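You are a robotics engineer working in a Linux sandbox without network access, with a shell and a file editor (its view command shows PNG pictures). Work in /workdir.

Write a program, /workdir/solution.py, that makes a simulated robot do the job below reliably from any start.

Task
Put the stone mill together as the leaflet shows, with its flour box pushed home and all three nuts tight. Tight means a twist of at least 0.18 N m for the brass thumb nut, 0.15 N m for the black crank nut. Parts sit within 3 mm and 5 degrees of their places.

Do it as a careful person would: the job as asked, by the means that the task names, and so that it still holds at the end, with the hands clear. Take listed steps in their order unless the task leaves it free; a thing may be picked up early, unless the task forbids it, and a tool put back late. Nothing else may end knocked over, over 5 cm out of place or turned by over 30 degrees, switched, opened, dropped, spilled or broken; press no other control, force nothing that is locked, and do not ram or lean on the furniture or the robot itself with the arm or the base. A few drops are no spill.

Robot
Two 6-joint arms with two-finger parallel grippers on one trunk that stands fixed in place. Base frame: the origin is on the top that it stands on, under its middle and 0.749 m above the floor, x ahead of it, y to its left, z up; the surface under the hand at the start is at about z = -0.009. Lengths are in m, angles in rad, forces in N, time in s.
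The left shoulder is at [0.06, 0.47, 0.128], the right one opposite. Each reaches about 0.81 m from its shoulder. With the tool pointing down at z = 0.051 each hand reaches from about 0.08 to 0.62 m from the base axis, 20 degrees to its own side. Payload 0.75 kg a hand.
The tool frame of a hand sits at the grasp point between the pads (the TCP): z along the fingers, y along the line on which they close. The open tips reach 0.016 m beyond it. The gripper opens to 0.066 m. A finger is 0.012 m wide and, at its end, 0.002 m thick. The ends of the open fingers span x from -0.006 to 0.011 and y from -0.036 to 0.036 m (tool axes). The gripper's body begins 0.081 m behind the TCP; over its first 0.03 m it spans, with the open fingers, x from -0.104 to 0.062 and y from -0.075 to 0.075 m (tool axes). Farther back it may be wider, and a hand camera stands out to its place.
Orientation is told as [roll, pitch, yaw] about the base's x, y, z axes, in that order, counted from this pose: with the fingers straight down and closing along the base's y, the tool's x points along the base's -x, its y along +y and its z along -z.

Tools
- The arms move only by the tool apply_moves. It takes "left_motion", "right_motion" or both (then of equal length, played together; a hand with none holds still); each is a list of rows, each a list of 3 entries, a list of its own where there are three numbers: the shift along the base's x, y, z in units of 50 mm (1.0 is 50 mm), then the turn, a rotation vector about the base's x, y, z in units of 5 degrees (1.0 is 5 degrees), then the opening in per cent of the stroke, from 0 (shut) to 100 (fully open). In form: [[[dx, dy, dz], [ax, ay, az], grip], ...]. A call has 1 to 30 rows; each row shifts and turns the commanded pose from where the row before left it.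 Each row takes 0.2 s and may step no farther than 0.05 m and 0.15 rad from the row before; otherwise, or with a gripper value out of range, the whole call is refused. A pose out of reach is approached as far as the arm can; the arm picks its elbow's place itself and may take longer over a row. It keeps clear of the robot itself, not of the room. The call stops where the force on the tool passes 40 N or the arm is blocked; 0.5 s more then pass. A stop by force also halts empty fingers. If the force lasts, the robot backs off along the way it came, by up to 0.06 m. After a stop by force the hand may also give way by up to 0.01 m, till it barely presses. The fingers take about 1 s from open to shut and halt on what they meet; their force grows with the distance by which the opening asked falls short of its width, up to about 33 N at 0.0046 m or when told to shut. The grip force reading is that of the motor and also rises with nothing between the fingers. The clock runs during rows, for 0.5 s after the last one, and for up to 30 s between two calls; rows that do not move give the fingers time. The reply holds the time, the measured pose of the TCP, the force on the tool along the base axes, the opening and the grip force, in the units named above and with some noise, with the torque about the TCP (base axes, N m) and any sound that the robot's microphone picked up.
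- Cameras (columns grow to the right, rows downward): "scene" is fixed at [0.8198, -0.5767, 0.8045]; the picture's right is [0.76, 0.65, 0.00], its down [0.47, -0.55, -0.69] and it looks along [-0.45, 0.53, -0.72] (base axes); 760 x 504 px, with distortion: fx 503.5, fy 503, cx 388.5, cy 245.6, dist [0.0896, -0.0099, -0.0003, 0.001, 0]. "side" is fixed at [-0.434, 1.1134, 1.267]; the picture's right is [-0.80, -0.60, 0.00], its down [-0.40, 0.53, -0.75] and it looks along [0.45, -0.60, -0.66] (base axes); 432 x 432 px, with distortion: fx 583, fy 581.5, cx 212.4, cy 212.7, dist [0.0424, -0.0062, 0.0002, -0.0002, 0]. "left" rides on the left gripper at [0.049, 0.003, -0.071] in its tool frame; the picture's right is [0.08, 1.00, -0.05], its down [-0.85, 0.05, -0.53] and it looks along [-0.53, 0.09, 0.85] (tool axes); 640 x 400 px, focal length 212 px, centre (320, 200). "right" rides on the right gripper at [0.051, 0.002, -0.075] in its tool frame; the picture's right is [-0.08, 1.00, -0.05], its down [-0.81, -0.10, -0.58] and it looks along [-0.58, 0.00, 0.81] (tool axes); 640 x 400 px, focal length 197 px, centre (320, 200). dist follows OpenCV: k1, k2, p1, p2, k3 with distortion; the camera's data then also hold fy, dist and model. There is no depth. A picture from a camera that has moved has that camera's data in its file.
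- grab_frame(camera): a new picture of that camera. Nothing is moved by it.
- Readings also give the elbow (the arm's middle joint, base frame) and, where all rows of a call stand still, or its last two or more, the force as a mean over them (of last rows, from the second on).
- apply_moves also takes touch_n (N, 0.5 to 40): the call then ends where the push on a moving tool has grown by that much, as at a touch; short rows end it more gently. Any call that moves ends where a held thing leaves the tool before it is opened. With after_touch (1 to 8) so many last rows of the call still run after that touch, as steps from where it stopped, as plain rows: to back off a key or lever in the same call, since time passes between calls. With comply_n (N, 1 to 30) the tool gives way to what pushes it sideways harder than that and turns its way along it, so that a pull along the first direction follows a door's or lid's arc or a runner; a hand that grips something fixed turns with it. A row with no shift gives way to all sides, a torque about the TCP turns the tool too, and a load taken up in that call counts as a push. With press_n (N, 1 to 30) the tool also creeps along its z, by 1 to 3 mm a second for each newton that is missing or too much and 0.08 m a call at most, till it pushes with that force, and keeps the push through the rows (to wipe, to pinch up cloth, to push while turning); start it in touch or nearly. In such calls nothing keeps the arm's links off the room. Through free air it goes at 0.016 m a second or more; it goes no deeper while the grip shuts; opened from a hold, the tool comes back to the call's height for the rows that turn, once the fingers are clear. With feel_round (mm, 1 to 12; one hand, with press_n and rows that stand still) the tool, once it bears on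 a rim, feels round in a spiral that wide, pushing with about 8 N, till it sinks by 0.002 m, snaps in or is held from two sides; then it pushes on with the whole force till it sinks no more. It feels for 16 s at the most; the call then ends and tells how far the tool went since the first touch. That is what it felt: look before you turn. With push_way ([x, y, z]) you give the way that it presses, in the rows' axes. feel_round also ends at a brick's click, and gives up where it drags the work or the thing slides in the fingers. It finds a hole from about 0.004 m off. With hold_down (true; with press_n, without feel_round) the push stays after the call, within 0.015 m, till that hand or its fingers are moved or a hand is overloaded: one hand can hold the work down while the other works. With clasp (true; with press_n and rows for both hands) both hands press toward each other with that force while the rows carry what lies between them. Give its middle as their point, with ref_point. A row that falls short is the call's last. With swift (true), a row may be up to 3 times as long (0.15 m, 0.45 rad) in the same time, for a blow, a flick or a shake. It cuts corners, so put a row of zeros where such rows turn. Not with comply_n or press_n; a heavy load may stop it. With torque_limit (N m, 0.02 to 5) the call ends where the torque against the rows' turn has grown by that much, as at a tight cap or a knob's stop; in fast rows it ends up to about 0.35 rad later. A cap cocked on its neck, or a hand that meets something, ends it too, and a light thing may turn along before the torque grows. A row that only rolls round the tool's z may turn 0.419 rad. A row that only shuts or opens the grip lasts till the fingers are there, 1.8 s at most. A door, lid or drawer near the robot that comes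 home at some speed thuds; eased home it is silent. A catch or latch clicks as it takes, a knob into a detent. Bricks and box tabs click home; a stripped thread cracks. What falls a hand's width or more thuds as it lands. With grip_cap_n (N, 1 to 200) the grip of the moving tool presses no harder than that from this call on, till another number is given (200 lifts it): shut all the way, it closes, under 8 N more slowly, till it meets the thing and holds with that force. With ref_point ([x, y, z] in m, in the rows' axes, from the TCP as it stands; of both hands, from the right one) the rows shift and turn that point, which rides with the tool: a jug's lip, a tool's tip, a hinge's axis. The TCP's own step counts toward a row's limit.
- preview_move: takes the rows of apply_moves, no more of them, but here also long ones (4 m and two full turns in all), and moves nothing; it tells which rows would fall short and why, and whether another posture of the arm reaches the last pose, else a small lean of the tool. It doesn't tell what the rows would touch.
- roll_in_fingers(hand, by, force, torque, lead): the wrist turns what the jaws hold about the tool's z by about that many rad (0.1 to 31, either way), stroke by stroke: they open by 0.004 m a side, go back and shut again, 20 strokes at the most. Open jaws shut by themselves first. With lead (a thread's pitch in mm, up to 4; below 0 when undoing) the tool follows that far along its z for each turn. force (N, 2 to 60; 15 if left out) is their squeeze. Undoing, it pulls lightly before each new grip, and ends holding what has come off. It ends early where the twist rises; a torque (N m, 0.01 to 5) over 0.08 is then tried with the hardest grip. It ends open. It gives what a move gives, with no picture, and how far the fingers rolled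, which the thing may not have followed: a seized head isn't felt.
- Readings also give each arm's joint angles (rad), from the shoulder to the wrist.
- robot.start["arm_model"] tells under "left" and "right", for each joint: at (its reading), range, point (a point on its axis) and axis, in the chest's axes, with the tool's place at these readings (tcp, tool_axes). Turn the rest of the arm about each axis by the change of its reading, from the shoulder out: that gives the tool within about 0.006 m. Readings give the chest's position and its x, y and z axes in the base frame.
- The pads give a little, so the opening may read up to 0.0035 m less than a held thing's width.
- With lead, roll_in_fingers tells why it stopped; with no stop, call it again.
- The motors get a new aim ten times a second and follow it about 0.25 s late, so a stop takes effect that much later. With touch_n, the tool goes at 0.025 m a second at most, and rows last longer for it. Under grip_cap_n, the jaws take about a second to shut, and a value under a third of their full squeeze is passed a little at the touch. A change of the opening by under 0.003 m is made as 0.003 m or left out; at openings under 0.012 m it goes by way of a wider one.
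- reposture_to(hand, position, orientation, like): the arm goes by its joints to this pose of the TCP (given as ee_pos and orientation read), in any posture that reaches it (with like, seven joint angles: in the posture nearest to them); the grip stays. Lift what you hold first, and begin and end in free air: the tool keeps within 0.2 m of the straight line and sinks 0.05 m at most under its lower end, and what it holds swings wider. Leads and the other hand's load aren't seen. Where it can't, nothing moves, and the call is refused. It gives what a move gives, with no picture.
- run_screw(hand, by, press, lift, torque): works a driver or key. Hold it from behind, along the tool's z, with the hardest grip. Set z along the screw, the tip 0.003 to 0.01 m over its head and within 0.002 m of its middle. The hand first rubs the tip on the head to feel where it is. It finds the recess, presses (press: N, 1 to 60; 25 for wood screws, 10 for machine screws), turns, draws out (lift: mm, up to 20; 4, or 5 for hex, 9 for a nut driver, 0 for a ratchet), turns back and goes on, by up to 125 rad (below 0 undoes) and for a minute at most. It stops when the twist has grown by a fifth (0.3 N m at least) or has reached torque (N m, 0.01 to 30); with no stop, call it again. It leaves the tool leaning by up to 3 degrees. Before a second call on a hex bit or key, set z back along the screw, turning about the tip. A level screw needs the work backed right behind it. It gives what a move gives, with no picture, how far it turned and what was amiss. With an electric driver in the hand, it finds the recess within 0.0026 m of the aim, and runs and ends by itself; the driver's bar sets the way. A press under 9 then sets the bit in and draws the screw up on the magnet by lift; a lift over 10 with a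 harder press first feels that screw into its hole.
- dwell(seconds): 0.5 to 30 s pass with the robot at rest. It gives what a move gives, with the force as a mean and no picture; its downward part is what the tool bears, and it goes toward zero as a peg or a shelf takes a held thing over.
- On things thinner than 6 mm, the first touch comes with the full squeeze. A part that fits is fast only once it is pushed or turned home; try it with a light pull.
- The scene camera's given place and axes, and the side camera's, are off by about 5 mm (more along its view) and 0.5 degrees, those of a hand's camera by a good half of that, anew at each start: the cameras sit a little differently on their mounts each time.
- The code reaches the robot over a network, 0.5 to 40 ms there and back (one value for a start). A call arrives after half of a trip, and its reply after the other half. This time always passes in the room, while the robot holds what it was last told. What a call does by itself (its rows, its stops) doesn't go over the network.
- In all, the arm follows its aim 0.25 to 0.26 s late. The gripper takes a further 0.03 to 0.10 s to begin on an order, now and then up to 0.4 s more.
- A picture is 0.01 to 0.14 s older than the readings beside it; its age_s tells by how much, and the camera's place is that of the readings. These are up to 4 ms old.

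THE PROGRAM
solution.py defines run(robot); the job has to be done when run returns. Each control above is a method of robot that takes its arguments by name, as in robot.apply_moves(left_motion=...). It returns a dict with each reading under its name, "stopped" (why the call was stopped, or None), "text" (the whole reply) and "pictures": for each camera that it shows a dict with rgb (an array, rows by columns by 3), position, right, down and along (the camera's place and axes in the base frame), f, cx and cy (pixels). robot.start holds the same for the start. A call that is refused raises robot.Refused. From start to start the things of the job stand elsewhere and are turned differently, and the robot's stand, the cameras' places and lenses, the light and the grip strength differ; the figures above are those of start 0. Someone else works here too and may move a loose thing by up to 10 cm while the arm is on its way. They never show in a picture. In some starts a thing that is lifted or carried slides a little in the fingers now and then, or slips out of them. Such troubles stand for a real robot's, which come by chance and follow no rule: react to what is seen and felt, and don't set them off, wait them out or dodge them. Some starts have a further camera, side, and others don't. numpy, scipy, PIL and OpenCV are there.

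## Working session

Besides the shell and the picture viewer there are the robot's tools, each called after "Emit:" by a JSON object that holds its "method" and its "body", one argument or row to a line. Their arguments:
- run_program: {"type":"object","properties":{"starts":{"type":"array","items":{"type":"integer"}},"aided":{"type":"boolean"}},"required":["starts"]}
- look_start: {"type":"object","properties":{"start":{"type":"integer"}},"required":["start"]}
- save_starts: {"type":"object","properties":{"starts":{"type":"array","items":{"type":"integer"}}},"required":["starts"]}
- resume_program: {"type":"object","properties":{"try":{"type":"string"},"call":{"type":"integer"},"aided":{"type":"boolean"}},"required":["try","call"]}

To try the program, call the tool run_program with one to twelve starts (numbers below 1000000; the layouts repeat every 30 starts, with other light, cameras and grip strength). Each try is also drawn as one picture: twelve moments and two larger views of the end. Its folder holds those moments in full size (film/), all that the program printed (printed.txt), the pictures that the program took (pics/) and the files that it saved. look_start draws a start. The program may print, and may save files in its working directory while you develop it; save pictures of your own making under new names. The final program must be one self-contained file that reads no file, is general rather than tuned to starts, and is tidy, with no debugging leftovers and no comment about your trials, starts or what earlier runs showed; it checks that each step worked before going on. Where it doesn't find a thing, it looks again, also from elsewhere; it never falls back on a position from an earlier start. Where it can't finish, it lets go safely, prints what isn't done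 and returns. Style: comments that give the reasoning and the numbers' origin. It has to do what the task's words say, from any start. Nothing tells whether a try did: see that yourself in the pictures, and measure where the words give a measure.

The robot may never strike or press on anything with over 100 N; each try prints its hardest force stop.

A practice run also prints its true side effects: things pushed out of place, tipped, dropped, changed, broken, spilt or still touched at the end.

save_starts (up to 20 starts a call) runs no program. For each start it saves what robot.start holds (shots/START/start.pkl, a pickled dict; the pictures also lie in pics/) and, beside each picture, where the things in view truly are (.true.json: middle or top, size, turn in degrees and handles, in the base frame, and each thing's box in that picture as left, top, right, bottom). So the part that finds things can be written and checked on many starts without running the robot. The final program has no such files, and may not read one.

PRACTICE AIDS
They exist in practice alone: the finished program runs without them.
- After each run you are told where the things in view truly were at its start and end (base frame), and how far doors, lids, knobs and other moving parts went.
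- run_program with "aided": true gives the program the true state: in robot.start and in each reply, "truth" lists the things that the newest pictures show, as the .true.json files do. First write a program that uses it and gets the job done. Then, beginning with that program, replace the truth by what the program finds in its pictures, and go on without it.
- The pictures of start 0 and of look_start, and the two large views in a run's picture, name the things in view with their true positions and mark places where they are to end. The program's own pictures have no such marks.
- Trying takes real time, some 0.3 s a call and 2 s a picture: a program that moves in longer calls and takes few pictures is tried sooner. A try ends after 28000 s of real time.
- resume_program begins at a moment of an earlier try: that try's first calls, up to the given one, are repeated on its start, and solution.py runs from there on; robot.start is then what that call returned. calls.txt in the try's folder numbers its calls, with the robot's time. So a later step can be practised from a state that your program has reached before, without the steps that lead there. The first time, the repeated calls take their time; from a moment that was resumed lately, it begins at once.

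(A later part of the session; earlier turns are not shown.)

```bash
cd /workdir; cat src/a_geometry.py src/b_parts.py
```

```text
import contextlib
import functools
import itertools

import cv2
import numpy as np
from scipy import ndimage
from scipy.optimize import least_squares, linear_sum_assignment
from scipy.sparse.csgraph import dijkstra
from scipy.spatial.transform import Rotation

MM = 0.001
DEG = np.pi / 180
UP = np.array([0.0, 0.0, 1.0])


# ======================================================================================
# Poses (4 x 4 matrices) and solids
# ======================================================================================

def make_pose(axes, origin):
    """This and the next four also work on stacks of poses."""
    pose = np.zeros(np.broadcast_shapes(np.shape(axes)[:-2], np.shape(origin)[:-1]) + (4, 4))
    pose[..., :3, :3], pose[..., :3, 3], pose[..., 3, 3] = axes, origin, 1
    return pose


def shift(x=0.0, y=0.0, z=0.0):
    return make_pose(np.eye(3), np.stack(np.broadcast_arrays(x, y, z), -1))


def turn(axis, angle):
    """Rotation about the x (0), y (1) or z (2) axis."""
    i, j = (axis + 1) % 3, (axis + 2) % 3
    pose = np.tile(np.eye(4), np.shape(angle) + (1, 1))
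    pose[..., i, i] = pose[..., j, j] = np.cos(angle)
    pose[..., j, i], pose[..., i, j] = np.sin(angle), -np.sin(angle)
    return pose


def inverse(pose):
    axes = np.swapaxes(pose[..., :3, :3], -1, -2)
    return make_pose(axes, -(axes @ pose[..., :3, 3:])[..., 0])


def apply(pose, points):
    origin = pose[..., None, :3, 3] if np.ndim(points) > 1 else pose[..., :3, 3]
    return np.asarray(points) @ np.swapaxes(pose[..., :3, :3], -1, -2) + origin


def combinations(*choices):
    """Flat arrays that hold every combination of the choices."""
    return [values.ravel() for values in np.meshgrid(*choices, indexing="ij")]


def nudged(pose, step):
    """The pose shifted by step[:3] and turned about its own origin by step[3:] (base axes)."""
    axes = cv2.Rodrigues(np.array(step[3:], float))[0] @ pose[:3, :3]
    return make_pose(axes, pose[:3, 3] + step[:3])


def step_between(start, end):
    """The step for which nudged(start, step) is end."""
    rotation = Rotation.from_matrix(end[:3, :3] @ start[:3, :3].T).as_rotvec()
    return np.r_[end[:3, 3] - start[:3, 3], rotation]


def heading(pose):
    return np.arctan2(pose[..., 1, 0] - pose[..., 0, 1], pose[..., 0, 0] + pose[..., 1, 1])


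def lean(pose):
    return np.arccos(np.clip(pose[..., 2, 2], -1, 1))


def wrap(angle, period=2 * np.pi):
    return (angle + period / 2) % period - period / 2


def norm(vectors):
    return np.linalg.norm(vectors, axis=-1)


def unit(vectors):
    return vectors / np.maximum(norm(vectors), 1e-12)[..., None]


def outline(circles, sides):
    """Corners of the convex outline round circles (x, y, r), listed anticlockwise."""
    circles = np.array(circles, float)
    if len(circles) == 1:
        arcs = [np.arange(sides) * 2 * np.pi / sides]
    else:
        gap = np.roll(circles, -1, 0) - circles
        leave = np.arctan2(gap[:, 1], gap[:, 0]) - np.arccos(-gap[:, 2] / norm(gap[:, :2]))
        spans = (leave - np.roll(leave, 1)) % (2 * np.pi)
        arcs = [np.linspace(end - span, end, 2 + int(span * sides / 7) if r else 1)
                for end, span, r in zip(leave, spans, circles[:, 2])]
    return np.vstack([[x, y] + r * np.c_[np.cos(a), np.sin(a)]
                      for (x, y, r), a in zip(circles, arcs)])


def disc(radius, x=0.0, y=0.0):
    return [(x, y, radius)]


def oblong(x0, x1, y0, y1, r=0.0):
    return [(x1 - r, y0 + r, r), (x1 - r, y1 - r, r), (x0 + r, y1 - r, r), (x0 + r, y0 + r, r)]


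def square(half, r=0.0):
    return oblong(-half, half, -half, half, r)


class Prism:
    """A convex piece between an outline at z0 and the same (or a top) outline at z1."""

    def __init__(self, circles, z0, z1, top=None, sides=24, frame=np.eye(4)):
        low, high = outline(circles, sides), outline(top or circles, sides)
        n = len(low)
        self.corners = apply(frame, np.r_[np.c_[low, [z0] * n], np.c_[high, [z1] * n]])
        low, high = self.corners[:n], self.corners[n:]
        walls = unit(np.cross(np.roll(low, -1, 0) - low, high - low))
        self.normals = np.vstack([walls, -frame[:3, 2], frame[:3, 2]])
        self.offsets = np.sum(self.normals * np.vstack([low, low[0], high[0]]), 1)
        self.middle = self.corners.mean(0)
        self.radius = norm(self.corners - self.middle).max()
        i, j = np.arange(n), (np.arange(n) + 1) % n
        # One row an edge: its two corners, then its two faces.
        self.edges = np.vstack([np.c_[i, j, i, [n] * n], np.c_[i + n, j + n, i, [n + 1] * n],
                                np.c_[j, j + n, i, j]])

    def distance(self, points):
        """Below 0 inside. Outside: to the farthest face's plane, then along it to the face."""
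        heights = points @ self.normals.T - self.offsets
        face, height = heights.argmax(-1), heights.max(-1)
        cosines = self.normals @ self.normals.T
        sines = np.sqrt(np.maximum(1 - cosines ** 2, 1e-4))
        aside = ((heights - height[..., None] * cosines[face]) / sines[face]).max(-1)
        return np.where(height > 0, np.hypot(height, aside), height)

    def crossing(self, eye, rays):
        """Where the rays enter and leave the piece, as shares of their length."""
        slope = rays @ self.normals.T
        share = (self.offsets - self.normals @ eye) / np.where(slope == 0, 1e-12, slope)
        return (np.where(slope < 0, share, 0).max(1).clip(0, None),
                np.where(slope >= 0, share, 1).min(1).clip(None, 1))


def rod(radius, z0, z1, x=0.0, y=0.0, top=None, **options):
    """An upright cylinder, or a cone if its top has another radius."""
    options.setdefault("sides", 16 if radius < 9 else 24 if radius < 20 else 40)
    return Prism(disc(radius, x, y), z0, z1, top=top and disc(top, x, y), **options)


class Shape:
    """Convex pieces less convex holes, in mm, with points along all edges that can show."""

    def __init__(self, pieces, holes=(), spacing=1.0):
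        self.pieces, self.holes = list(pieces), list(holes)
        self.corners = np.vstack([piece.corners for piece in self.pieces])
        self.low, self.high = self.corners.min(0), self.corners.max(0)
        self.middle = (self.low + self.high) / 2
        self.radius = norm(self.corners - self.middle).max()
        rows = []
        for prism in self.pieces + self.holes:
            a, b = prism.corners[prism.edges[:, 0]], prism.corners[prism.edges[:, 1]]
            count = np.ceil(norm(b - a) / spacing).astype(int).clip(1, None)
            k = np.repeat(np.arange(len(a)), count)
            share = np.concatenate([(np.arange(c) + 0.5) / c for c in count])[:, None]
            rows.append(np.hstack([a[k] + share * (b - a)[k], (b - a)[k] / count[k, None],
                                   prism.normals[prism.edges[k, 2]],
                                   prism.normals[prism.edges[k, 3]]]))
        rows = np.vstack(rows)
        rows = rows[np.abs(self.distance(rows[:, :3])) < 0.05]
        # A small ring round an edge lies half inside the solid where the surface is smooth;
        # such an edge shows only as an outline. Clearly more or less than half is a crease.
        across = np.cross(unit(rows[:, 3:6]), rows[:, 6:9])
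        inside = sum(self.distance(rows[:, :3] + 0.3 * (np.cos(a) * across
                                                        + np.sin(a) * rows[:, 6:9])) < 0
                     for a in (np.arange(12) + 0.5) * np.pi / 6)
        keep = (inside > 0) & (inside < 12)
        self.points, self.tangents, self.face_a, self.face_b = np.hsplit(rows[keep], 4)
        self.crease = np.abs(inside[keep] - 6) >= 2

    def distance(self, points):
        distance = np.min([piece.distance(points) for piece in self.pieces], 0)
        for hole in self.holes:
            distance = np.maximum(distance, -hole.distance(points))
        return distance

    def hides(self, eye, points):
        """Which points have more than 0.7 mm of this solid between them and the eye."""
        rays = points - eye
        hidden = np.zeros(len(points), bool)
        for piece in self.pieces:
            near = np.flatnonzero(~hidden & (norm(np.cross(unit(rays), piece.middle - eye))
                                             < piece.radius))
            enter, leave = piece.crossing(eye, rays[near])
            near, enter, leave = (values[leave > enter] for values in (near, enter, leave))
            if len(near):
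                solid = leave - enter
                for hole in self.holes:
                    start, end = hole.crossing(eye, rays[near])
                    solid -= (np.minimum(end, leave) - np.maximum(start, enter)).clip(0, None)
                hidden[near] = solid * norm(rays[near]) > 0.7
        return hidden


class Body:
    """A shape at a pose; scale is the thing's size over the shape's."""

    def __init__(self, name, shape, pose, scale=1.0):
        self.name, self.shape, self.pose, self.scale = name, shape, pose, scale

    def at(self, pose):
        return Body(self.name, self.shape, pose, self.scale)

    def to_world(self, points):
        return apply(self.pose, np.asarray(points) * self.scale * MM)

    def to_shape(self, points):
        return (points - self.pose[:3, 3]) @ self.pose[:3, :3] / (self.scale * MM)

    @property
    def middle(self):
        return self.to_world(self.shape.middle)

    @property
    def radius(self):
        return self.shape.radius * self.scale * MM

    def distance(self, points):
        return self.shape.distance(self.to_shape(points)) * self.scale * MM

    def hides(self, eye, points):
        return self.shape.hides(self.to_shape(eye), self.to_shape(points))


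# ======================================================================================
# The mill's parts and the leaflet's order
# ======================================================================================
# Sizes are in mm, measured by fitting these solids to close pictures. A mill is some percent
# larger or smaller as a whole; that scale is measured on its base.

MAST = Shape([rod(52, -10, 25), rod(25, 25, 900)], spacing=100)
ARM_FOOT = Shape([Prism(oblong(-180, 100, -100, 100), -10, 12), rod(70, 12, 75), rod(55, 75, 165)], spacing=100)
LEAFLET = Shape([Prism(oblong(-210, 210, -96, 96), 0, 265, top=oblong(-210, 210, 48, 96))],
                spacing=20)  # with its stand
SHEET_FRAME = shift(0, -95, 1.4) @ turn(0, 61.1 * DEG)
SHEET = Shape([Prism(oblong(-210, 210, 0, 300), -2, 0, frame=SHEET_FRAME)], spacing=4)


def bore(radius, z0, z1, x=0.0, y=0.0, top=None):
    return rod(radius, z0 - 0.01, z1 + 0.01, x, y, top)


def pair(make, radius, z0, z1, y):
    return [make(radius, z0, z1, 0, -y), make(radius, z0, z1, 0, y)]


# The mill's frame: under the middle of the base, the studs along y, the box's opening at -x.
FRONT, DECK, STUD, STUD_TIP = -49.5, 65.5, 56.0, 171.5
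BASE = Shape([Prism(oblong(-52.2, 57.1, -76.1, 76.1, 4.5), 49.7, DECK, sides=12),
              Prism(oblong(-55.2, 59.9, -100, 100, 8.3), 0, 7.5, sides=16),
              Prism(oblong(FRONT, 54.8, -73.9, 73.9), 7.5, 49.7),
              *pair(rod, 3.95, DECK, 169.5, STUD), *pair(rod, 3.1, 169.5, STUD_TIP, STUD),
              *pair(rod, 2.65, DECK, DECK + 7, 20.1)],
             [bore(10.3, DECK - 12, DECK), Prism(oblong(FRONT - 0.01, 46, -41.5, 41.5), 7.5, 49.7)],
             spacing=1.5)
KNOB = shift(z=22) @ turn(1, -np.pi / 2)
SHAPES = {
    "box": Shape([Prism(oblong(0, 92, -40, 40), 0, 38.5), Prism(oblong(-8, 0, -47, 47), 0, 40),
                  rod(3, 8, 20, frame=KNOB), rod(8.7, 20, 30.3, frame=KNOB)],
                 [Prism(oblong(4.2, 87.8, -35.8, 35.8), 4.8, 38.51)], spacing=1.5),
    "bush": Shape([rod(10, 0, 22.1), rod(10, 22.1, 24, top=9.2)],
                  [bore(5.2, 3, 22.4), bore(5.2, 22.4, 24, top=6.8)]),
    "bed": Shape([rod(29, 0, 16)], [bore(10.55, 0, 16), *pair(bore, 3.25, 0, 16, 20)]),
    "spindle": Shape([rod(4.9, 0, 22), Prism(square(5.2), 22, 43), rod(4.9, 43, 129),
                      Prism(square(3.35), 129, 141), rod(2.8, 141, 148.4)], spacing=0.7),
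    "runner": Shape([rod(29, 0, 19)],
                    [Prism(square(5.6), -0.01, 19.01), *pair(bore, 3.65, 0, 19, 13.5)]),
    "casing": Shape([rod(39.8, 0, 44), Prism([(0, -STUD, 12), (0, STUD, 12)], 0, 44)],
                    [bore(33.1, 0, 44), *pair(bore, 4.65, 0, 44, STUD)]),
    "hopper": Shape([rod(37.2, 7.5, 43, top=42), rod(30.1, 0, 7.5)],
                    [bore(35.2, 21.3, 43, top=36.8), rod(16.9, 2.5, 21.3, top=35.2, sides=40),
                     rod(16.9, -0.01, 2.51, sides=40)]),
    "pillar": Shape([rod(10, 0, 44)], [bore(5.1, 0, 44)]),
    "bridge": Shape([Prism([(0, -STUD, 11.8), (0, 0, 14), (0, STUD, 11.8), (0, 0, 14)], 0, 10)],
                    [bore(5.75, 0, 10), *pair(bore, 4.85, 0, 10, STUD)]),
    "thumb nut": Shape([rod(12.7, 4, 15), rod(8.3, 0, 4)], [bore(4.2, 0, 15)]),
    "crank": Shape([Prism([(0, 0, 12), (78, 0, 9)], 0, 12), rod(5.85, 12, 31, 78, top=11.4, sides=24),
                    rod(11.4, 31, 46, 78, top=12), rod(12, 46, 52, 78, top=8)],
                   [Prism(square(3.7), -0.01, 12.01)]),
    "crank nut": Shape([rod(12.5, 3.5, 15), rod(12.5, 15, 18.5, top=11), rod(7.5, 0, 3.5)],
                       [bore(3.2, 0, 12)]),
    "block": Shape([Prism(square(30, 4), 0, 26, sides=12)], [bore(5.6, 4, 26)], spacing=1.5),
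}
# How many equal looks a part has in a full turn; 24 stands for round.
LOOKS = {"box": 1, "crank": 1, "bed": 2, "casing": 2, "bridge": 2, "runner": 2, "spindle": 4,
         "block": 4, "bush": 24, "hopper": 24, "pillar": 24, "thumb nut": 24, "crank nut": 24}
MATERIALS = {"pillar": 1, "crank nut": 1, "bridge": 2, "bed": 3, "runner": 3, "spindle": 3}
STONES = ("bed", "runner")
TURNING = ("spindle", "runner", "crank", "crank nut")
# How else than upright a part can come to lie after a fall, where that makes a difference.
SIDE, HEAD = turn(1, 90 * DEG), turn(1, 180 * DEG)
TOPPLED = {"bush": [SIDE, HEAD], "thumb nut": [SIDE, HEAD], "crank nut": [SIDE, HEAD],
           "pillar": [SIDE], "spindle": [SIDE], "hopper": [turn(1, 82 * DEG), HEAD],
           "crank": [turn(0, 88 * DEG), turn(0, -88 * DEG)]}


def laid_down(name, scale, axes=np.eye(4)):
    """A part that is turned like axes and lies on z = 0 with its middle over the origin."""
    part = Body(name, SHAPES[name], axes, scale)
    lowest = part.to_world(part.shape.corners)[:, 2].min()
    return part.at(shift(*-part.middle[:2], -lowest) @ axes)


def ways_to_lie(name, scale):
    upright = [] if name == "spindle" else [np.eye(4)]  # it stands only in its block
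    return [laid_down(name, scale, axes) for axes in upright + TOPPLED.get(name, [])]


class Hold:
    """A way to hold a part: the pads' middle, the width between them, the turns of all that
    about an upright axis (at 0 the fingers close along the part's y), the leans of the wall
    held, and what it costs where the part hangs less steadily from it."""

    def __init__(self, point, width, turns=range(0, 180, 15), slants=(0,), cost=0.0, axis=0.0):
        self.point, self.width, self.turns, self.slants = point, width, turns, slants
        self.cost, self.axis = cost, axis


RELAY_ONLY = 6  # the cost of a hold that is good enough only for shifting a part on the table
BY_KNOB = [Hold((-25, 0, 22), 17.4, [0], range(-45, 46, 15))]
BY_HANDLE = [Hold((0, 0, 39), 23.5, [-15, 0, 15], axis=78)]
HOLDS = {
    "box": [Hold((0, 1.9, 33), 12.2, [90]), Hold((0, -89.9, 32), 4.2, [90], cost=2),
            *(Hold((x, y, 32), 4.2, [0], cost=1) for x in (30, 50) for y in (-37.9, 37.9))],
    "bush": [Hold((0, 0, 19), 20), Hold((0, 0, 10), 20, cost=RELAY_ONLY)],
    "bed": [Hold((0, 0, 9), 58)],
    "spindle": [Hold((0, 0, 115), 9.8)],
    "runner": [Hold((0, 0, 11), 58)],
    "casing": [Hold((0, 36.45, 39), 6.7, [90, 270]), Hold((51, 0, 30), 24, [90, 270], cost=1),
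               Hold((0, 36.45, 39), 6.7, [65, 115, 245, 295], cost=0.3)],
    "hopper": [Hold((0, 38.4, 33), 4.6, range(0, 360, 15), [-6]),
               Hold((0, 38.9, 39), 5, range(0, 360, 15), [-6], cost=0.5),
               Hold((0, 23.5, 1), 13.2, range(0, 360, 30), cost=RELAY_ONLY)],
    "pillar": [Hold((0, 0, 35), 20)],
    "bridge": [Hold((0, 0, 7), 28, [90]), Hold((28, 0, 7), 25.8, [90, 270], cost=3)],
    "thumb nut": [Hold((0, 0, 10), 26)],
    "crank": [Hold((28, 0, 7.5), 22, [0]), Hold((0, 0, 39), 23.5, cost=RELAY_ONLY, axis=78)],
    "crank nut": [Hold((0, 0, 11), 25)],
}


class Seat:
    """A part's place in the mill's frame. Its gates are the heights at which its foot meets
    something that it has to slide over or into; those above the studs are on the spindle."""

    def __init__(self, name, place, gates, yaw=0.0):
        self.name, self.place, self.gates, self.yaw = name, place, gates, yaw
        self.screwed = name.endswith("nut")
        self.rest = gates[0] - 2 if self.screwed else place[2]  # where it comes to lie by itself


FOOT = 56.5  # of the spindle
SPINDLE_TIP = FOOT + 148.4
SEATS = [Seat("box", (FRONT, 0, 7.5), []), Seat("bush", (0, 0, DECK - 12), [DECK]),
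         Seat("bed", (0, 0, DECK), [DECK + 12]), Seat("spindle", (0, 0, FOOT), [DECK + 12]),
         Seat("runner", (0, 0, DECK + 16), [SPINDLE_TIP, FOOT + 141, FOOT + 129, FOOT + 43]),
         Seat("casing", (0, 0, DECK), [STUD_TIP, 158, DECK + 35]),
         Seat("hopper", (0, 0, DECK + 36.5), [DECK + 44]),
         *(Seat("pillar", (0, y, DECK + 44), [STUD_TIP]) for y in (-STUD, STUD)),
         Seat("bridge", (0, 0, DECK + 88), [SPINDLE_TIP, FOOT + 141, FOOT + 129, STUD_TIP]),
         *(Seat("thumb nut", (0, y, DECK + 98), [STUD_TIP]) for y in (-STUD, STUD)),
         Seat("crank", (0, 0, FOOT + 129), [SPINDLE_TIP, FOOT + 141], -np.pi / 2),
         Seat("crank nut", (0, 0, FOOT + 141), [SPINDLE_TIP])]
LANE = Shape([Prism(oblong(FRONT - 150, FRONT, -58, 58), 0, 60)], spacing=100)
```

```bash
cd /workdir; cat src/c_vision.py src/d_arm.py
```

```text
# ======================================================================================
# Pictures, and fitting a solid's edges to them
# ======================================================================================

def ramp(values, low, high):
    return np.clip((values - low) / (high - low), 0, 1)


def blur(image, spread):
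    return cv2.GaussianBlur(np.float32(image), (0, 0), spread)


class View:
    """A picture with its camera; blockers are solids known to stand in the way."""

    def __init__(self, picture, pose=None, blockers=()):
        self.picture = picture
        axes = np.c_[picture["right"], picture["down"], picture["along"]]
        told = make_pose(Rotation.from_matrix(axes).as_matrix(), picture["position"])
        self.pose = told if pose is None else pose
        self.focal = np.array([picture["f"], picture.get("fy", picture["f"])])
        self.centre = np.array([picture["cx"], picture["cy"]]) - 0.5  # to array indices
        self.lens = picture.get("dist", (0, 0))[:2]
        self.size = np.array(picture["rgb"].shape[1::-1])
        self.blockers = list(blockers)

    @property
    def eye(self):
        return self.pose[:3, 3]

    @property
    @functools.lru_cache(6)  # a few at a time: they are large
    def smooth(self):
        return blur(self.picture["rgb"], 0.6)

    def project(self, points):
        local = (points - self.eye) @ self.pose[:3, :3]
        flat = local[..., :2] / np.maximum(local[..., 2:], 1e-4)
        r2 = np.sum(flat ** 2, -1, keepdims=True).clip(0, 2)
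        return flat * (1 + self.lens[0] * r2 + self.lens[1] * r2 ** 2) * self.focal + self.centre

    def rays(self, pixels):
        flat = bent = (pixels - self.centre) / self.focal
        for _ in range(4):
            r2 = np.sum(flat ** 2, -1, keepdims=True)
            flat = bent / (1 + self.lens[0] * r2 + self.lens[1] * r2 ** 2)
        return unit(np.concatenate([flat, np.ones_like(flat[..., :1])], -1)) @ self.pose[:3, :3].T

    def sample(self, pixels, image=None):
        pixels = np.asarray(pixels, np.float32)
        image = self.smooth if image is None else image
        grid = pixels.reshape(len(pixels), -1, 2)
        values = cv2.remap(image, grid, None, cv2.INTER_LINEAR, borderMode=cv2.BORDER_REPLICATE)
        return values.reshape(pixels.shape[:-1] + image.shape[2:])

    def shows(self, points, others=()):
        pixels = self.project(points)
        shown = np.all((pixels > 3) & (pixels < self.size - 4), 1)
        for body in self.blockers + list(others):
            aside = norm(np.cross(unit(points - self.eye), body.middle - self.eye))
            near = shown & (aside < body.radius)
            if near.any():
                shown[near] = ~body.hides(self.eye, points[near])
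        return shown

    def edges(self, body, others=(), gap=2.0):
        """Points and directions (base frame) of the body's visible edges, some pixels apart."""
        shape = body.shape
        sight = body.to_shape(self.eye) - shape.points
        rim = np.sum(shape.face_a * sight, 1) * np.sum(shape.face_b * sight, 1) < 0
        points = body.to_world(shape.points[shape.crease | rim])
        along = shape.tangents[shape.crease | rim] @ body.pose[:3, :3].T * body.scale * MM
        length = norm(self.project(points + along) - self.project(points)).clip(0, gap)
        keep = np.diff(np.floor(np.cumsum(length) / gap), prepend=0) > 0
        keep[keep] = self.shows(points[keep], [body, *others])
        return points[keep], unit(along[keep])

    def gradients(self):
        """The strength and the direction of the edge at each pixel, both from 0 to 255."""
        gx, gy = (cv2.Sobel(self.smooth, cv2.CV_32F, i, 1 - i, scale=1 / 8) for i in (1, 0))
        xx, xy, yy, light = (cv2.transform(colours, np.ones((1, 3)))
                             for colours in (gx * gx, gx * gy, gy * gy, self.smooth))
        return (np.uint8(255 * edge_strength(np.sqrt(xx + yy), light / 3)),
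                np.uint8(cv2.phase(xx - yy, 2 * xy) * 255 / (2 * np.pi)))

    @property
    @functools.lru_cache(8)
    def edge_maps(self):
        """How clear an edge of each of 12 directions lies within 2 px of each pixel."""
        strength, direction = self.gradients
        shares = np.cos(2 * np.pi * (np.arange(0.5, 256) / 255 - np.arange(12)[:, None] / 12))
        maps = (cv2.multiply(strength, cv2.LUT(direction, share), scale=1 / 255)
                for share in np.uint8(255 * shares.clip(0) ** 4))
        return np.array([cv2.blur(cv2.dilate(edges, None), (3, 3)) for edges in maps])

    def edge_cells(self, points, along):
        """The nearest pixel and the direction's number for points on edges."""
        pixels = self.project(points)
        du, dv = np.moveaxis(self.project(points + 1e-4 * along) - pixels, -1, 0)
        return np.round(pixels).astype(int), np.round(np.arctan2(du, -dv) * 12 / np.pi).astype(int) % 12

    def move_scores(self, points, along, moves):
        """The mean edge map under the points, for each of many small moves of them."""
        pixels, bins = self.edge_cells(apply(moves, points), along @ inverse(moves)[:, :3, :3])
        u, v = np.moveaxis(pixels.clip(0, self.size - 1), -1, 0)
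        return self.edge_maps[bins, v, u].sum(-1) / (255 * max(len(points), 1))

    def shift_scores(self, points, along, reach):
        """The mean edge map under the points, for every shift of the picture up to reach."""
        pixels, bins = self.edge_cells(points, along)
        scores = np.zeros((2 * reach + 1,) * 2, np.float32)
        for (u, v), k in zip(pixels - reach, bins):
            patch = self.edge_maps[k][max(v, 0):v + 2 * reach + 1, max(u, 0):u + 2 * reach + 1]
            scores[max(-v, 0):, max(-u, 0):][:patch.shape[0], :patch.shape[1]] += patch
        return scores / (255 * max(len(points), 1))

    def contrast(self, points, along, reach):
        """The change of colour across edges, every half pixel out to reach on both sides."""
        pixels = self.project(points)
        lengthwise = unit(self.project(points + 1e-4 * along) - pixels)
        across = lengthwise[:, ::-1] * [1, -1]
        offsets = np.arange(-2 * reach - 2, 2 * reach + 3) / 2
        line = pixels[:, None] + offsets[:, None] * across[:, None]
        colour = sum(self.sample(line + k * lengthwise[:, None]) for k in (-1, 0, 1)) / 3
        change = norm(colour[:, 2:] - colour[:, :-2])
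        return offsets[1:-1], across, change, colour[:, 1:-1].mean(2)


def edge_strength(change, brightness):
    """0 to 1; a step of about 5 % of the local brightness a pixel counts half."""
    return change ** 2 / (change ** 2 + (3 + 0.06 * brightness) ** 2)


def match_edges(view, points, along, spread):
    """For each edge point: pixels to the likeliest edge in the picture, its weight, and how
    that distance changes as the point moves."""
    offsets, across, change, brightness = view.contrast(points, along, int(2.5 * spread) + 4)
    before, here, after = change[:, 6:-8], change[:, 7:-7], change[:, 8:-6]
    # Sharpened pictures ring beside a strong edge; such side peaks aren't edges.
    strongest = ndimage.maximum_filter1d(change, 9, axis=1)[:, 7:-7]
    peak = (here >= before) & (here > after) & (here > 0.45 * strongest)
    place = offsets[7:-7] + 0.25 * (before - after) / np.minimum(before + after - 2 * here, -1e-6)
    # A true edge has a calm side; a stone's speckles have none.
    unrest = ndimage.uniform_filter1d(change, 7, axis=1)
    clear = (here - 1.2 * np.minimum(unrest[:, :-14], unrest[:, 14:])).clip(0)
    weight = peak * edge_strength(clear, brightness[:, 7:-7]) * np.exp(-0.5 * (place / spread) ** 2)
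    best = np.arange(len(points)), weight.argmax(1)
    pixels = view.project(points)
    slope = np.stack([np.sum((view.project(points + 1e-5 * axis) - pixels) * across, 1) / 1e-5
                      for axis in np.eye(3)], 1)
    return np.where(weight[best] > 0, place[best], 0), weight[best], slope


class Fit:
    """A fitted pose, the share of the edges that the pictures bear out, and the pictures'
    information (inverse covariance) on a step of that pose."""

    def __init__(self, pose, support=0.0, count=0, information=np.zeros((6, 6))):
        self.pose, self.support, self.count, self.information = pose, support, count, information


def fit_pose(views, bodies, leeway, others=(), spreads=(3, 2, 1.3, 0.8), prior=None, pivot=None):
    """Move bodies (as one) till their edges lie on the pictures'. leeway is the standard
    deviation of three shifts, and of three turns about the pivot, from the first one's prior."""
    start = pose = bodies[0].pose
    prior = start if prior is None else prior
    freedoms = np.eye(6)
    if pivot is not None:
        freedoms[:3, 3:] = np.cross(prior[:3, 3] - pivot, np.eye(3)).T
    stiffness = freedoms.T @ np.diag(1 / np.maximum(leeway, 1e-6) ** 2) @ freedoms
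    for k, spread in enumerate(spreads):
        if k in (0, len(spreads) - 2):  # what is visible changes little on the way
            moved = [body.at(pose @ inverse(start) @ body.pose) for body in bodies]
            seen = []
            for view in views:
                found = [view.edges(body, [*others, *(b for b in moved if b is not body)])
                         for body in moved]
                points, along = (np.vstack(part) for part in zip(*found))
                if len(points):
                    seen.append((view, apply(inverse(pose), points), along @ pose[:3, :3]))
            if sum(len(points) for _, points, _ in seen) < 6:
                return Fit(start)
        for _ in range(3):
            rows = []
            for view, points, along in seen:
                arm = points @ pose[:3, :3].T
                miss, weight, slope = match_edges(view, arm + pose[:3, 3],
                                                  along @ pose[:3, :3].T, spread)
                rows.append(np.c_[miss, weight, slope, np.cross(arm, slope)])
            rows = np.vstack(rows)
            # Neighbouring points err together, so each counts as being good to 1.5 px only.
            weighted = rows[:, 2:] * rows[:, 1:2] / max(spread, 1.5) ** 2
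            information = weighted.T @ rows[:, 2:]
            pull = weighted.T @ rows[:, 0] + stiffness @ step_between(pose, prior)
            pose = nudged(pose, np.linalg.solve(information + stiffness, pull))
    return Fit(pose, rows[:, 1].mean(), len(rows), information)


def search(views, body, poses, reach, slop=0.0, others=()):
    """Slide the body from each pose over the table by up to reach. Gives (score, pose) for the
    best place of each, best first. Each picture may be off by slop, in m at the body."""
    steps = np.linspace(-reach, reach, 2 * int(reach / 0.001) + 1)
    moves = np.transpose(combinations(steps, steps, [0]))
    results = []
    for pose in poses:
        total, weights = np.zeros(len(moves)), 2.0  # a few points alone must not win
        for view in views:
            points, along = view.edges(body.at(pose), others, gap=3.5)
            if len(points) > 5:
                middle = points.mean(0)
                pixels = np.round(view.project(middle + moves) - view.project(middle)).astype(int)
                play = int(slop * view.focal[0] / norm(middle - view.eye))
                span = min(np.abs(pixels).max() + play, 90)
                scores = ndimage.maximum_filter(view.shift_scores(points, along, span), 2 * play + 1)
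                column, row = (pixels + span).clip(0, 2 * span).T
                total += np.sqrt(len(points)) * scores[row, column]
                weights += np.sqrt(len(points))
        results.append((total.max() / weights, shift(*moves[total.argmax()]) @ pose))
    return sorted(results, key=lambda result: -result[0])


def sight_search(view, body, reach):
    """The body's pose that suits a picture whose camera may be turned by some degrees."""
    def swung(pose, step):
        return nudged(shift(*view.eye), step) @ shift(*-view.eye) @ pose

    best, sight = (0.0, body.pose), body.middle - view.eye
    for roll, zoom in itertools.product(np.arange(-6, 7, 2) * DEG, (-0.06, -0.02, 0.02, 0.06)):
        pose = swung(body.pose, np.r_[zoom * sight, roll * unit(sight)])
        for span in (reach, 8):
            points, along = view.edges(body.at(pose), gap=5)
            if len(points) < 20:
                break
            _, score, _, peak = cv2.minMaxLoc(view.shift_scores(points, along, span))
            seen = view.rays(view.project(points.mean(0)) + peak - span)
            pose = swung(pose, np.r_[0, 0, 0, np.cross(unit(points.mean(0) - view.eye), seen)])
        else:
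            best = max(best, (score, pose), key=lambda result: result[0])
    return best[1]


# ======================================================================================
# One arm: kinematics, the gripper's shape, and moving in spite of soft joints
# ======================================================================================

# Links and ranges as robot.start["arm_model"] gives them. Joints are counted here without the
# dummy third one, and on both arms in the sense of the right one.
UPPER_ARM, FOREARM, HAND = np.array([0.05955, 0.0, 0.3]), 0.3, 0.1997
# The elbow is stretched at 0.2, and the robot doesn't take its wrist through straight (0).
JOINT_LOW = np.array([-3.054, -1.815, 0.2, -3.054, 0.0, -3.054])
JOINT_HIGH = np.array([3.054, 1.222, 3.107, 3.054, 2.199, 3.054])
# Room for the readings' offsets (up to 0.09 rad) and for the command's lead over the joint.
# Near those two straight postures a millimetre at the tool takes much of a joint's way.
JOINT_LOW += [0.1, 0.1, 0.38, 0.2, 0.3, 0.2]
JOINT_HIGH -= [0.1, 0.08, 0.2, 0.2, 0.12, 0.2]
LEARNING = np.array([0.2, 0.7, 0.3, 0.12, 0.15, 0.12])  # less where the lead is mostly chance
STROKE = 0.066
PAD = np.array([2.7, 0.0, 11.0]) * MM  # the middle of the fingers' last 10 mm, in the tool frame

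# The gripper in mm (tool frame), measured in pictures that one hand took of the other. Each
# entry: z0, z1, (x0, x1, y0, y1) at z0 and at z1. A finger's y counts from its pad.
FINGER = [(-35, 16, (-19.9, 17.8, 0, 24.4), (-2.2, 7.6, 0, 1.5)),
          (-45, -35, (-30, 32, 0, 29), (-19.9, 17.8, 0, 24.4)),
          (-62, -45, (-30, 32, 0, 29), None), (-81, -62, (-22, 22, 0, 29), None)]
PALM = [(-105, -81, (-22, 22, -75, 75), None), (-230, -105, (-40, 28, -32, 32), None),
        (-115, -92, (-60, -22, -16, 16), (-40, -22, -16, 16)),
        (-145, -100, (-112, -60, -22, 22), None), (-97, -70, (37, 63, -13, 13), None)]
CAMERA = Shape([Prism(oblong(*PALM[-1][2]), *PALM[-1][:2])], spacing=400)
LINK = Shape([rod(45, -30, 330, sides=8)], spacing=400)


class Trouble(Exception):
    """A step didn't go as planned."""


class Stuck(Exception):
    """The job can't go on."""


class Moved(Trouble):
    """A part isn't where it was last known to be."""

    def __init__(self, part, how="isn't where it was"):
        super().__init__(f"the {part.name} {how}")
        self.part = part


def gripper_blocks(opening):
    def placed(span, sign):
        return (*span[:2], *sorted(sign * (opening / 2 + y) for y in span[2:]))

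    return ([(z0, z1, placed(low, sign), placed(high or low, sign))
             for z0, z1, low, high in FINGER for sign in (-1, 1)]
            + [(z0, z1, low, high or low) for z0, z1, low, high in PALM])


@functools.cache
def gripper_shape(opening):
    """The gripper as something that hides things, with 1 mm to spare; opening in mm."""
    spare = np.array([-1, 1, -1, 1])
    return Shape([Prism(oblong(*(low + spare)), z0, z1 + 1, top=oblong(*(high + spare)))
                  for z0, z1, low, high in gripper_blocks(opening)[:-1]], spacing=200)


@functools.cache
def gripper_balls(opening):
    """Balls (x, y, z, radius in m) that fill the gripper; opening in mm."""
    def spread(low, high, radius):
        inset = min(0.8 * radius, (high - low) / 2)
        count = 1 + int(np.ceil((high - low - 2.1 * radius) / (1.5 * radius)))
        return np.linspace(low + inset, high - inset, count) if count > 1 else [(low + high) / 2]

    balls = []
    for z0, z1, low, high in gripper_blocks(opening):
        z = z1
        while z > z0 + 3:
            x0, x1, y0, y1 = np.add(low, np.subtract(high, low) * (z - z0) / (z1 - z0))
            radius = np.clip(min(y1 - y0, z1 - z0) / 1.8, 1.2, 10 if z1 > -95 else 20)
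            balls += itertools.product(spread(x0, x1, radius), spread(y0, y1, radius),
                                       [max(z - 0.8 * radius, z0 + 0.8 * radius)], [radius])
            z -= max(1.5 * radius, 3)
    return np.array(balls) * MM


def fingertip_shape(opening):
    """The fingers' outline near the tips, where their inner faces fall back by 4.7 mm in 51."""
    shape = Shape([Prism(oblong(-19.9, 17.75, *sorted(sign * (opening / 2 + np.r_[4.74, 24.4]))),
                         -35, 16,
                         top=oblong(-2.23, 7.61, *sorted(sign * (opening / 2 + np.r_[0, 1.53]))))
                   for sign in (-1, 1)], spacing=0.5)
    shape.crease[:] = False
    shape.face_a[shape.points[:, 2] < -20] = 0  # farther back the fingers are curved
    return shape


def chain(joints):
    """The frames of shoulder, elbow and tool, from the shoulder's place."""
    q = np.moveaxis(joints, -1, 0)
    shoulder = turn(2, q[0]) @ turn(1, q[1])
    elbow = shoulder @ shift(*UPPER_ARM) @ turn(1, q[2])
    wrist = elbow @ shift(z=FOREARM) @ turn(2, q[3]) @ turn(1, q[4]) @ turn(2, q[5])
    return np.array([shoulder, elbow, wrist @ shift(z=HAND)])


def unchain(poses):
    """Joint angles for tool poses from the shoulder; out of reach, the elbow is stretched."""
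    wrist = apply(poses, [0, 0, -HAND])
    upper, kink = norm(UPPER_ARM), np.arctan2(UPPER_ARM[0], UPPER_ARM[2])
    bend = np.arccos(np.clip((norm(wrist) ** 2 - upper ** 2 - FOREARM ** 2)
                             / (2 * upper * FOREARM), -1, 1))
    swing = np.arctan2(wrist[..., 1], wrist[..., 0])
    reach = (np.arctan2(norm(wrist[..., :2]), wrist[..., 2])
             - np.arctan2(FOREARM * np.sin(bend), upper + FOREARM * np.cos(bend)))
    rest = inverse(turn(2, swing) @ turn(1, reach + bend)) @ poses
    return np.stack([swing, reach - kink, bend + kink, np.arctan2(rest[..., 1, 2], rest[..., 0, 2]),
                     lean(rest), np.arctan2(rest[..., 2, 1], -rest[..., 2, 0])], -1)


def slack(joints):
    """How far the joint that is nearest to its limit may still go."""
    return np.minimum(joints - JOINT_LOW, JOINT_HIGH - joints).min(-1)


def loads(joints):
    """The weight's moment on shoulder and elbow, as a share of that of the level arm."""
    elbow = np.sin(joints[..., 1] + joints[..., 2])
    return 0.6 * np.sin(joints[..., 1] + 0.2) + 0.4 * elbow, elbow


class Arm:
    """Poses and joint angles here are the true ones, as far as calibration knows them; what
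    the robot reads is called told."""

    def __init__(self, robot, side):
        self.robot, self.side = robot, side
        self.mirror = 1 if side == "right" else -1
        self.shoulder = np.add(robot.start["chest position"],
                               robot.start["arm_model"][side]["point"][1])
        # The six joints' offsets, shoulder and elbow flex, the shoulder's shift and its tilt.
        self.errors = np.zeros(13)
        self.local = np.eye(4)     # what the latest look at the mill showed to be left over
        self.grip = 100.0
        self.held = None           # a Body whose pose is given in the tool frame
        self.read(robot.start)
        self.mount = inverse(self.told_pose) @ View(robot.start["pictures"][side]).pose
        self.aim = self.told_pose  # the commanded pose, from which rows count
        self.stop = None           # why the last move was cut short
        self.learnt = np.zeros((2, 6))  # see leads()

    def read(self, reply):
        side, mirror = self.side, self.mirror
        axes = Rotation.from_euler("xyz", reply[side + "_orientation"]).as_matrix() * [-1, 1, -1]
        self.told_pose = make_pose(axes, reply[side + "_ee_pos"])
        self.told = np.delete(reply[side + "_joint angles"], 2) * [mirror, 1, 1, mirror, 1, mirror]
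        self.opening = reply[side + "_grip_width"]
        self.reply = reply

    def root(self, errors):
        return nudged(shift(*self.shoulder), np.r_[errors[8:], 0])

    def frames(self, joints):
        return self.local @ self.root(self.errors) @ chain(joints)

    def forward(self, joints):
        return self.frames(joints)[2]

    def solve(self, poses):
        return unchain(inverse(self.local @ self.root(self.errors)) @ poses)

    def solve_told(self, pose):
        return unchain(shift(*-self.shoulder) @ pose)

    def corrected(self, told, told_pose, errors):
        """The true pose for readings; the pose is told more finely than the angles."""
        joints = told + errors[:6]
        joints[1:3] += errors[6:8] * loads(told)
        return (self.root(errors) @ chain(joints)[2]
                @ inverse(shift(*self.shoulder) @ chain(told)[2]) @ told_pose)

    @property
    def pose(self):
        return self.local @ self.corrected(self.told, self.told_pose, self.errors)

    @property
    def joints(self):
        return self.solve(self.pose)

    def balls(self, joints, opening=None):
        """Centres (a set for each row of joints) and radii of balls that fill the arm."""
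        gripper = gripper_balls(round((self.opening if opening is None else opening) / MM))
        shoulder, elbow, tool = self.frames(joints)
        shares = np.linspace(0.2, 1, 9)[:, None]
        centres = [apply(tool, gripper[:, :3]), apply(shoulder, shares * UPPER_ARM),
                   apply(elbow, (shares - 0.1) * FOREARM * UP)]
        return np.concatenate(centres, -2), np.r_[gripper[:, 3], [0.045] * 18]

    def bodies(self, pose=None, opening=None):
        """The gripper, its camera and the two long links, as things in the way."""
        pose = self.pose if pose is None else pose
        shoulder, elbow, _ = self.frames(self.solve(pose))
        return [Body("gripper", gripper_shape(round((opening or self.opening) / MM)), pose),
                Body("camera", CAMERA, pose), Body("forearm", LINK, elbow),
                Body("upper arm", LINK, shoulder @ turn(1, 0.2))]

    def find_mount(self, picture):
        """Correct the camera's place on the hand from where it sees the open fingertips."""
        view = View(picture, self.mount)
        tips = Body("fingertips", fingertip_shape(self.opening / MM), np.eye(4))
        scores = cv2.blur(view.shift_scores(*view.edges(tips), 25), (5, 5))
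        middle = np.array([0, 0, 0.005])
        ray = view.rays(view.project(middle) + cv2.minMaxLoc(scores)[3] - 25)
        guess = shift(*(view.eye + ray * norm(middle - view.eye) - middle))
        fit = fit_pose([view], [tips.at(guess)], [0.003] * 3 + [0.005] * 3,
                       spreads=(8, 6, 4, 3, 2, 1), prior=np.eye(4))
        return fit.support, inverse(fit.pose) @ self.mount

    def leads(self, joints):
        """How far the command is ahead of each joint as it slides backward, and forward: a
        rough rule from moving the joints to and fro, plus what this arm's moves have shown."""
        shoulder, elbow = loads(joints)
        sag = np.array([0, -0.026 * shoulder, -0.006 * elbow, 0, 0, 0])
        friction = np.array([0.003, 0.004 + 0.02 * abs(shoulder), 0.01, 0.003, 0.005, 0.003])
        return np.sort([sag - friction, sag + friction] + self.learnt, axis=0)

    @property
    def lead(self):
        return self.solve_told(self.aim) - self.solve_told(self.told_pose)

    def follow(self, path, opening=None, touching=False, rest=0, **options):
        """Go through rows of joint angles; False if the call was cut short. A joint stays put
        till its command is ahead by what friction takes, so that lead is added as it sets off.
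        The motors count in steps of 0.0015 rad; less than that isn't worth setting off for."""
        if opening is not None:
            self.grip = float(np.clip(100 * opening / STROKE, 0, 100))
        if self.stop and len(path):
            self.restate_aim()
        before = self.joints
        offsets = self.solve_told(self.told_pose) - before
        lead, sliding, aims = np.clip(self.lead, *self.leads(before)), np.zeros(6), []
        for joints in path:
            share = np.clip(np.abs(joints - before) / 0.002, 0, 1)
            lead += share * (np.choose(joints > before, self.leads(joints)) - lead)
            sliding += share * (np.sign(joints - before) - sliding)
            aims.append(shift(*self.shoulder) @ chain(joints + offsets + lead)[2])
            before = joints
        arrived = self.command(aims, rest, **options)
        if arrived and not touching:
            misses = self.lead - self.leads(self.joints)
            self.learnt += LEARNING * np.clip([-sliding, sliding], 0, 1) * misses.clip(-0.02, 0.02)
            self.learnt = self.learnt.clip(-LEARNING / 20, LEARNING / 20)
        return arrived

    def command(self, aims, rest=0, **options):
        """Pass the commanded pose through aims, then stand still for some rows."""
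        steps = []
        for aim in aims:
            step = step_between(self.aim, aim)
            count = 1 + int(max(norm(step[:3]) / 0.049, norm(step[3:]) / 0.148))
            steps += [step / count] * count
            self.aim = aim
        rows = [[list(step[:3] / 0.05), list(step[3:] / (5 * DEG)), self.grip]
                for step in steps + [np.zeros(6)] * rest]
        for first in range(0, len(rows), 30):
            self.read(self.robot.apply_moves(**{self.side + "_motion": rows[first:first + 30]},
                                             **options))
            stop = self.reply["stopped"] or ("out of reach" in self.reply["text"]) * "out of reach"
            self.stop = stop or self.stop
            if self.held and stop:  # empty fingers take a second to shut
                self.read(self.robot.dwell(seconds=1))
            if self.held and self.opening < 0.0012:  # the thinnest wall reads 0.0025 m
                part, self.held = self.held.at(self.pose @ self.held.pose), None
                raise Moved(part, "slipped out of the fingers")
            if stop:
                return False
        return True

    def restate_aim(self):
        """Rows add up with some drift, and a stop takes the command back to about where the
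        tool rests. A posture is absolute."""
        if self.stop:
            resting = self.solve_told(self.told_pose) + self.leads(self.joints).mean(0)
            self.aim, self.stop = shift(*self.shoulder) @ chain(resting)[2], None
        angles = Rotation.from_matrix(self.aim[:3, :3] * [-1, 1, -1]).as_euler("xyz")
        with contextlib.suppress(self.robot.Refused):
            self.read(self.robot.reposture_to(
                hand=self.side, position=list(self.aim[:3, 3]), orientation=list(angles),
                like=self.reply[self.side + "_joint angles"]))

    def line(self, goal, speed=0.08, start=None):
        """Poses along the straight way to a pose, one for each row of 0.2 s."""
        start = self.pose if start is None else start
        step = step_between(start, goal)
        count = 1 + int(max(norm(step[:3]), 0.12 * norm(step[3:])) / (0.2 * speed))
        return [nudged(start, step * (k + 1) / count) for k in range(count)]

    def trace(self, poses, **options):
        path = self.solve(np.array(poses))
        if slack(path).min() < min(slack(self.joints), 0) - 0.15:
            raise Trouble(f"the {self.side} arm doesn't reach there")
        return self.follow(path, **options)

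    def move(self, goal, speed=0.08, **options):
        return self.trace(self.line(goal, speed), **options)

    def wriggle(self, goal, point, radius, twist, rows=24):
        """Move to a pose while a point (tool frame) circles and twists about the vertical.
        Shoulder and elbow take no part in that: friction would make them jump as they turn back."""
        start, joints = self.pose, self.joints
        shares = np.arange(1, rows + 1) / rows
        path = self.solve(np.array([nudged(start, s * step_between(start, goal)) for s in shares]))
        here, *moved = self.forward(joints + 1e-4 * np.eye(7, 6, -1)) @ shift(*point)
        rates = np.transpose([step_between(here, pose) / 1e-4 for pose in moved]) * [1, 0, 0, 1, 1, 1]
        weights = np.diag([1, 1, 0.1, 0.02, 0.02, 0.1])
        phase = np.arange(rows) * 2 * np.pi / 6
        swell = np.sin(np.pi * shares).clip(0) ** 0.3
        steps = np.outer(radius * np.cos(phase), np.eye(6)[0]) + np.outer(radius * np.sin(phase), np.eye(6)[1])
        steps[:, 5] = twist * np.sin(0.62 * phase)
        path += swell[:, None] * steps @ (np.linalg.pinv(weights @ rates) @ weights).T
        return self.follow(path, touching=True)

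    def set_opening(self, opening, **options):
        self.follow([], opening, touching=True, rest=2, **options)

    def settle(self, goal, tolerance=0.0007, speed=0.05, **options):
        """Move, and correct what friction has left over; the height matters less."""
        for _ in range(5):
            self.move(goal, speed, **options)
            if norm(step_between(self.pose, goal) * [1, 1, 0.4, 0.04, 0.04, 0.04]) < tolerance:
                break
```

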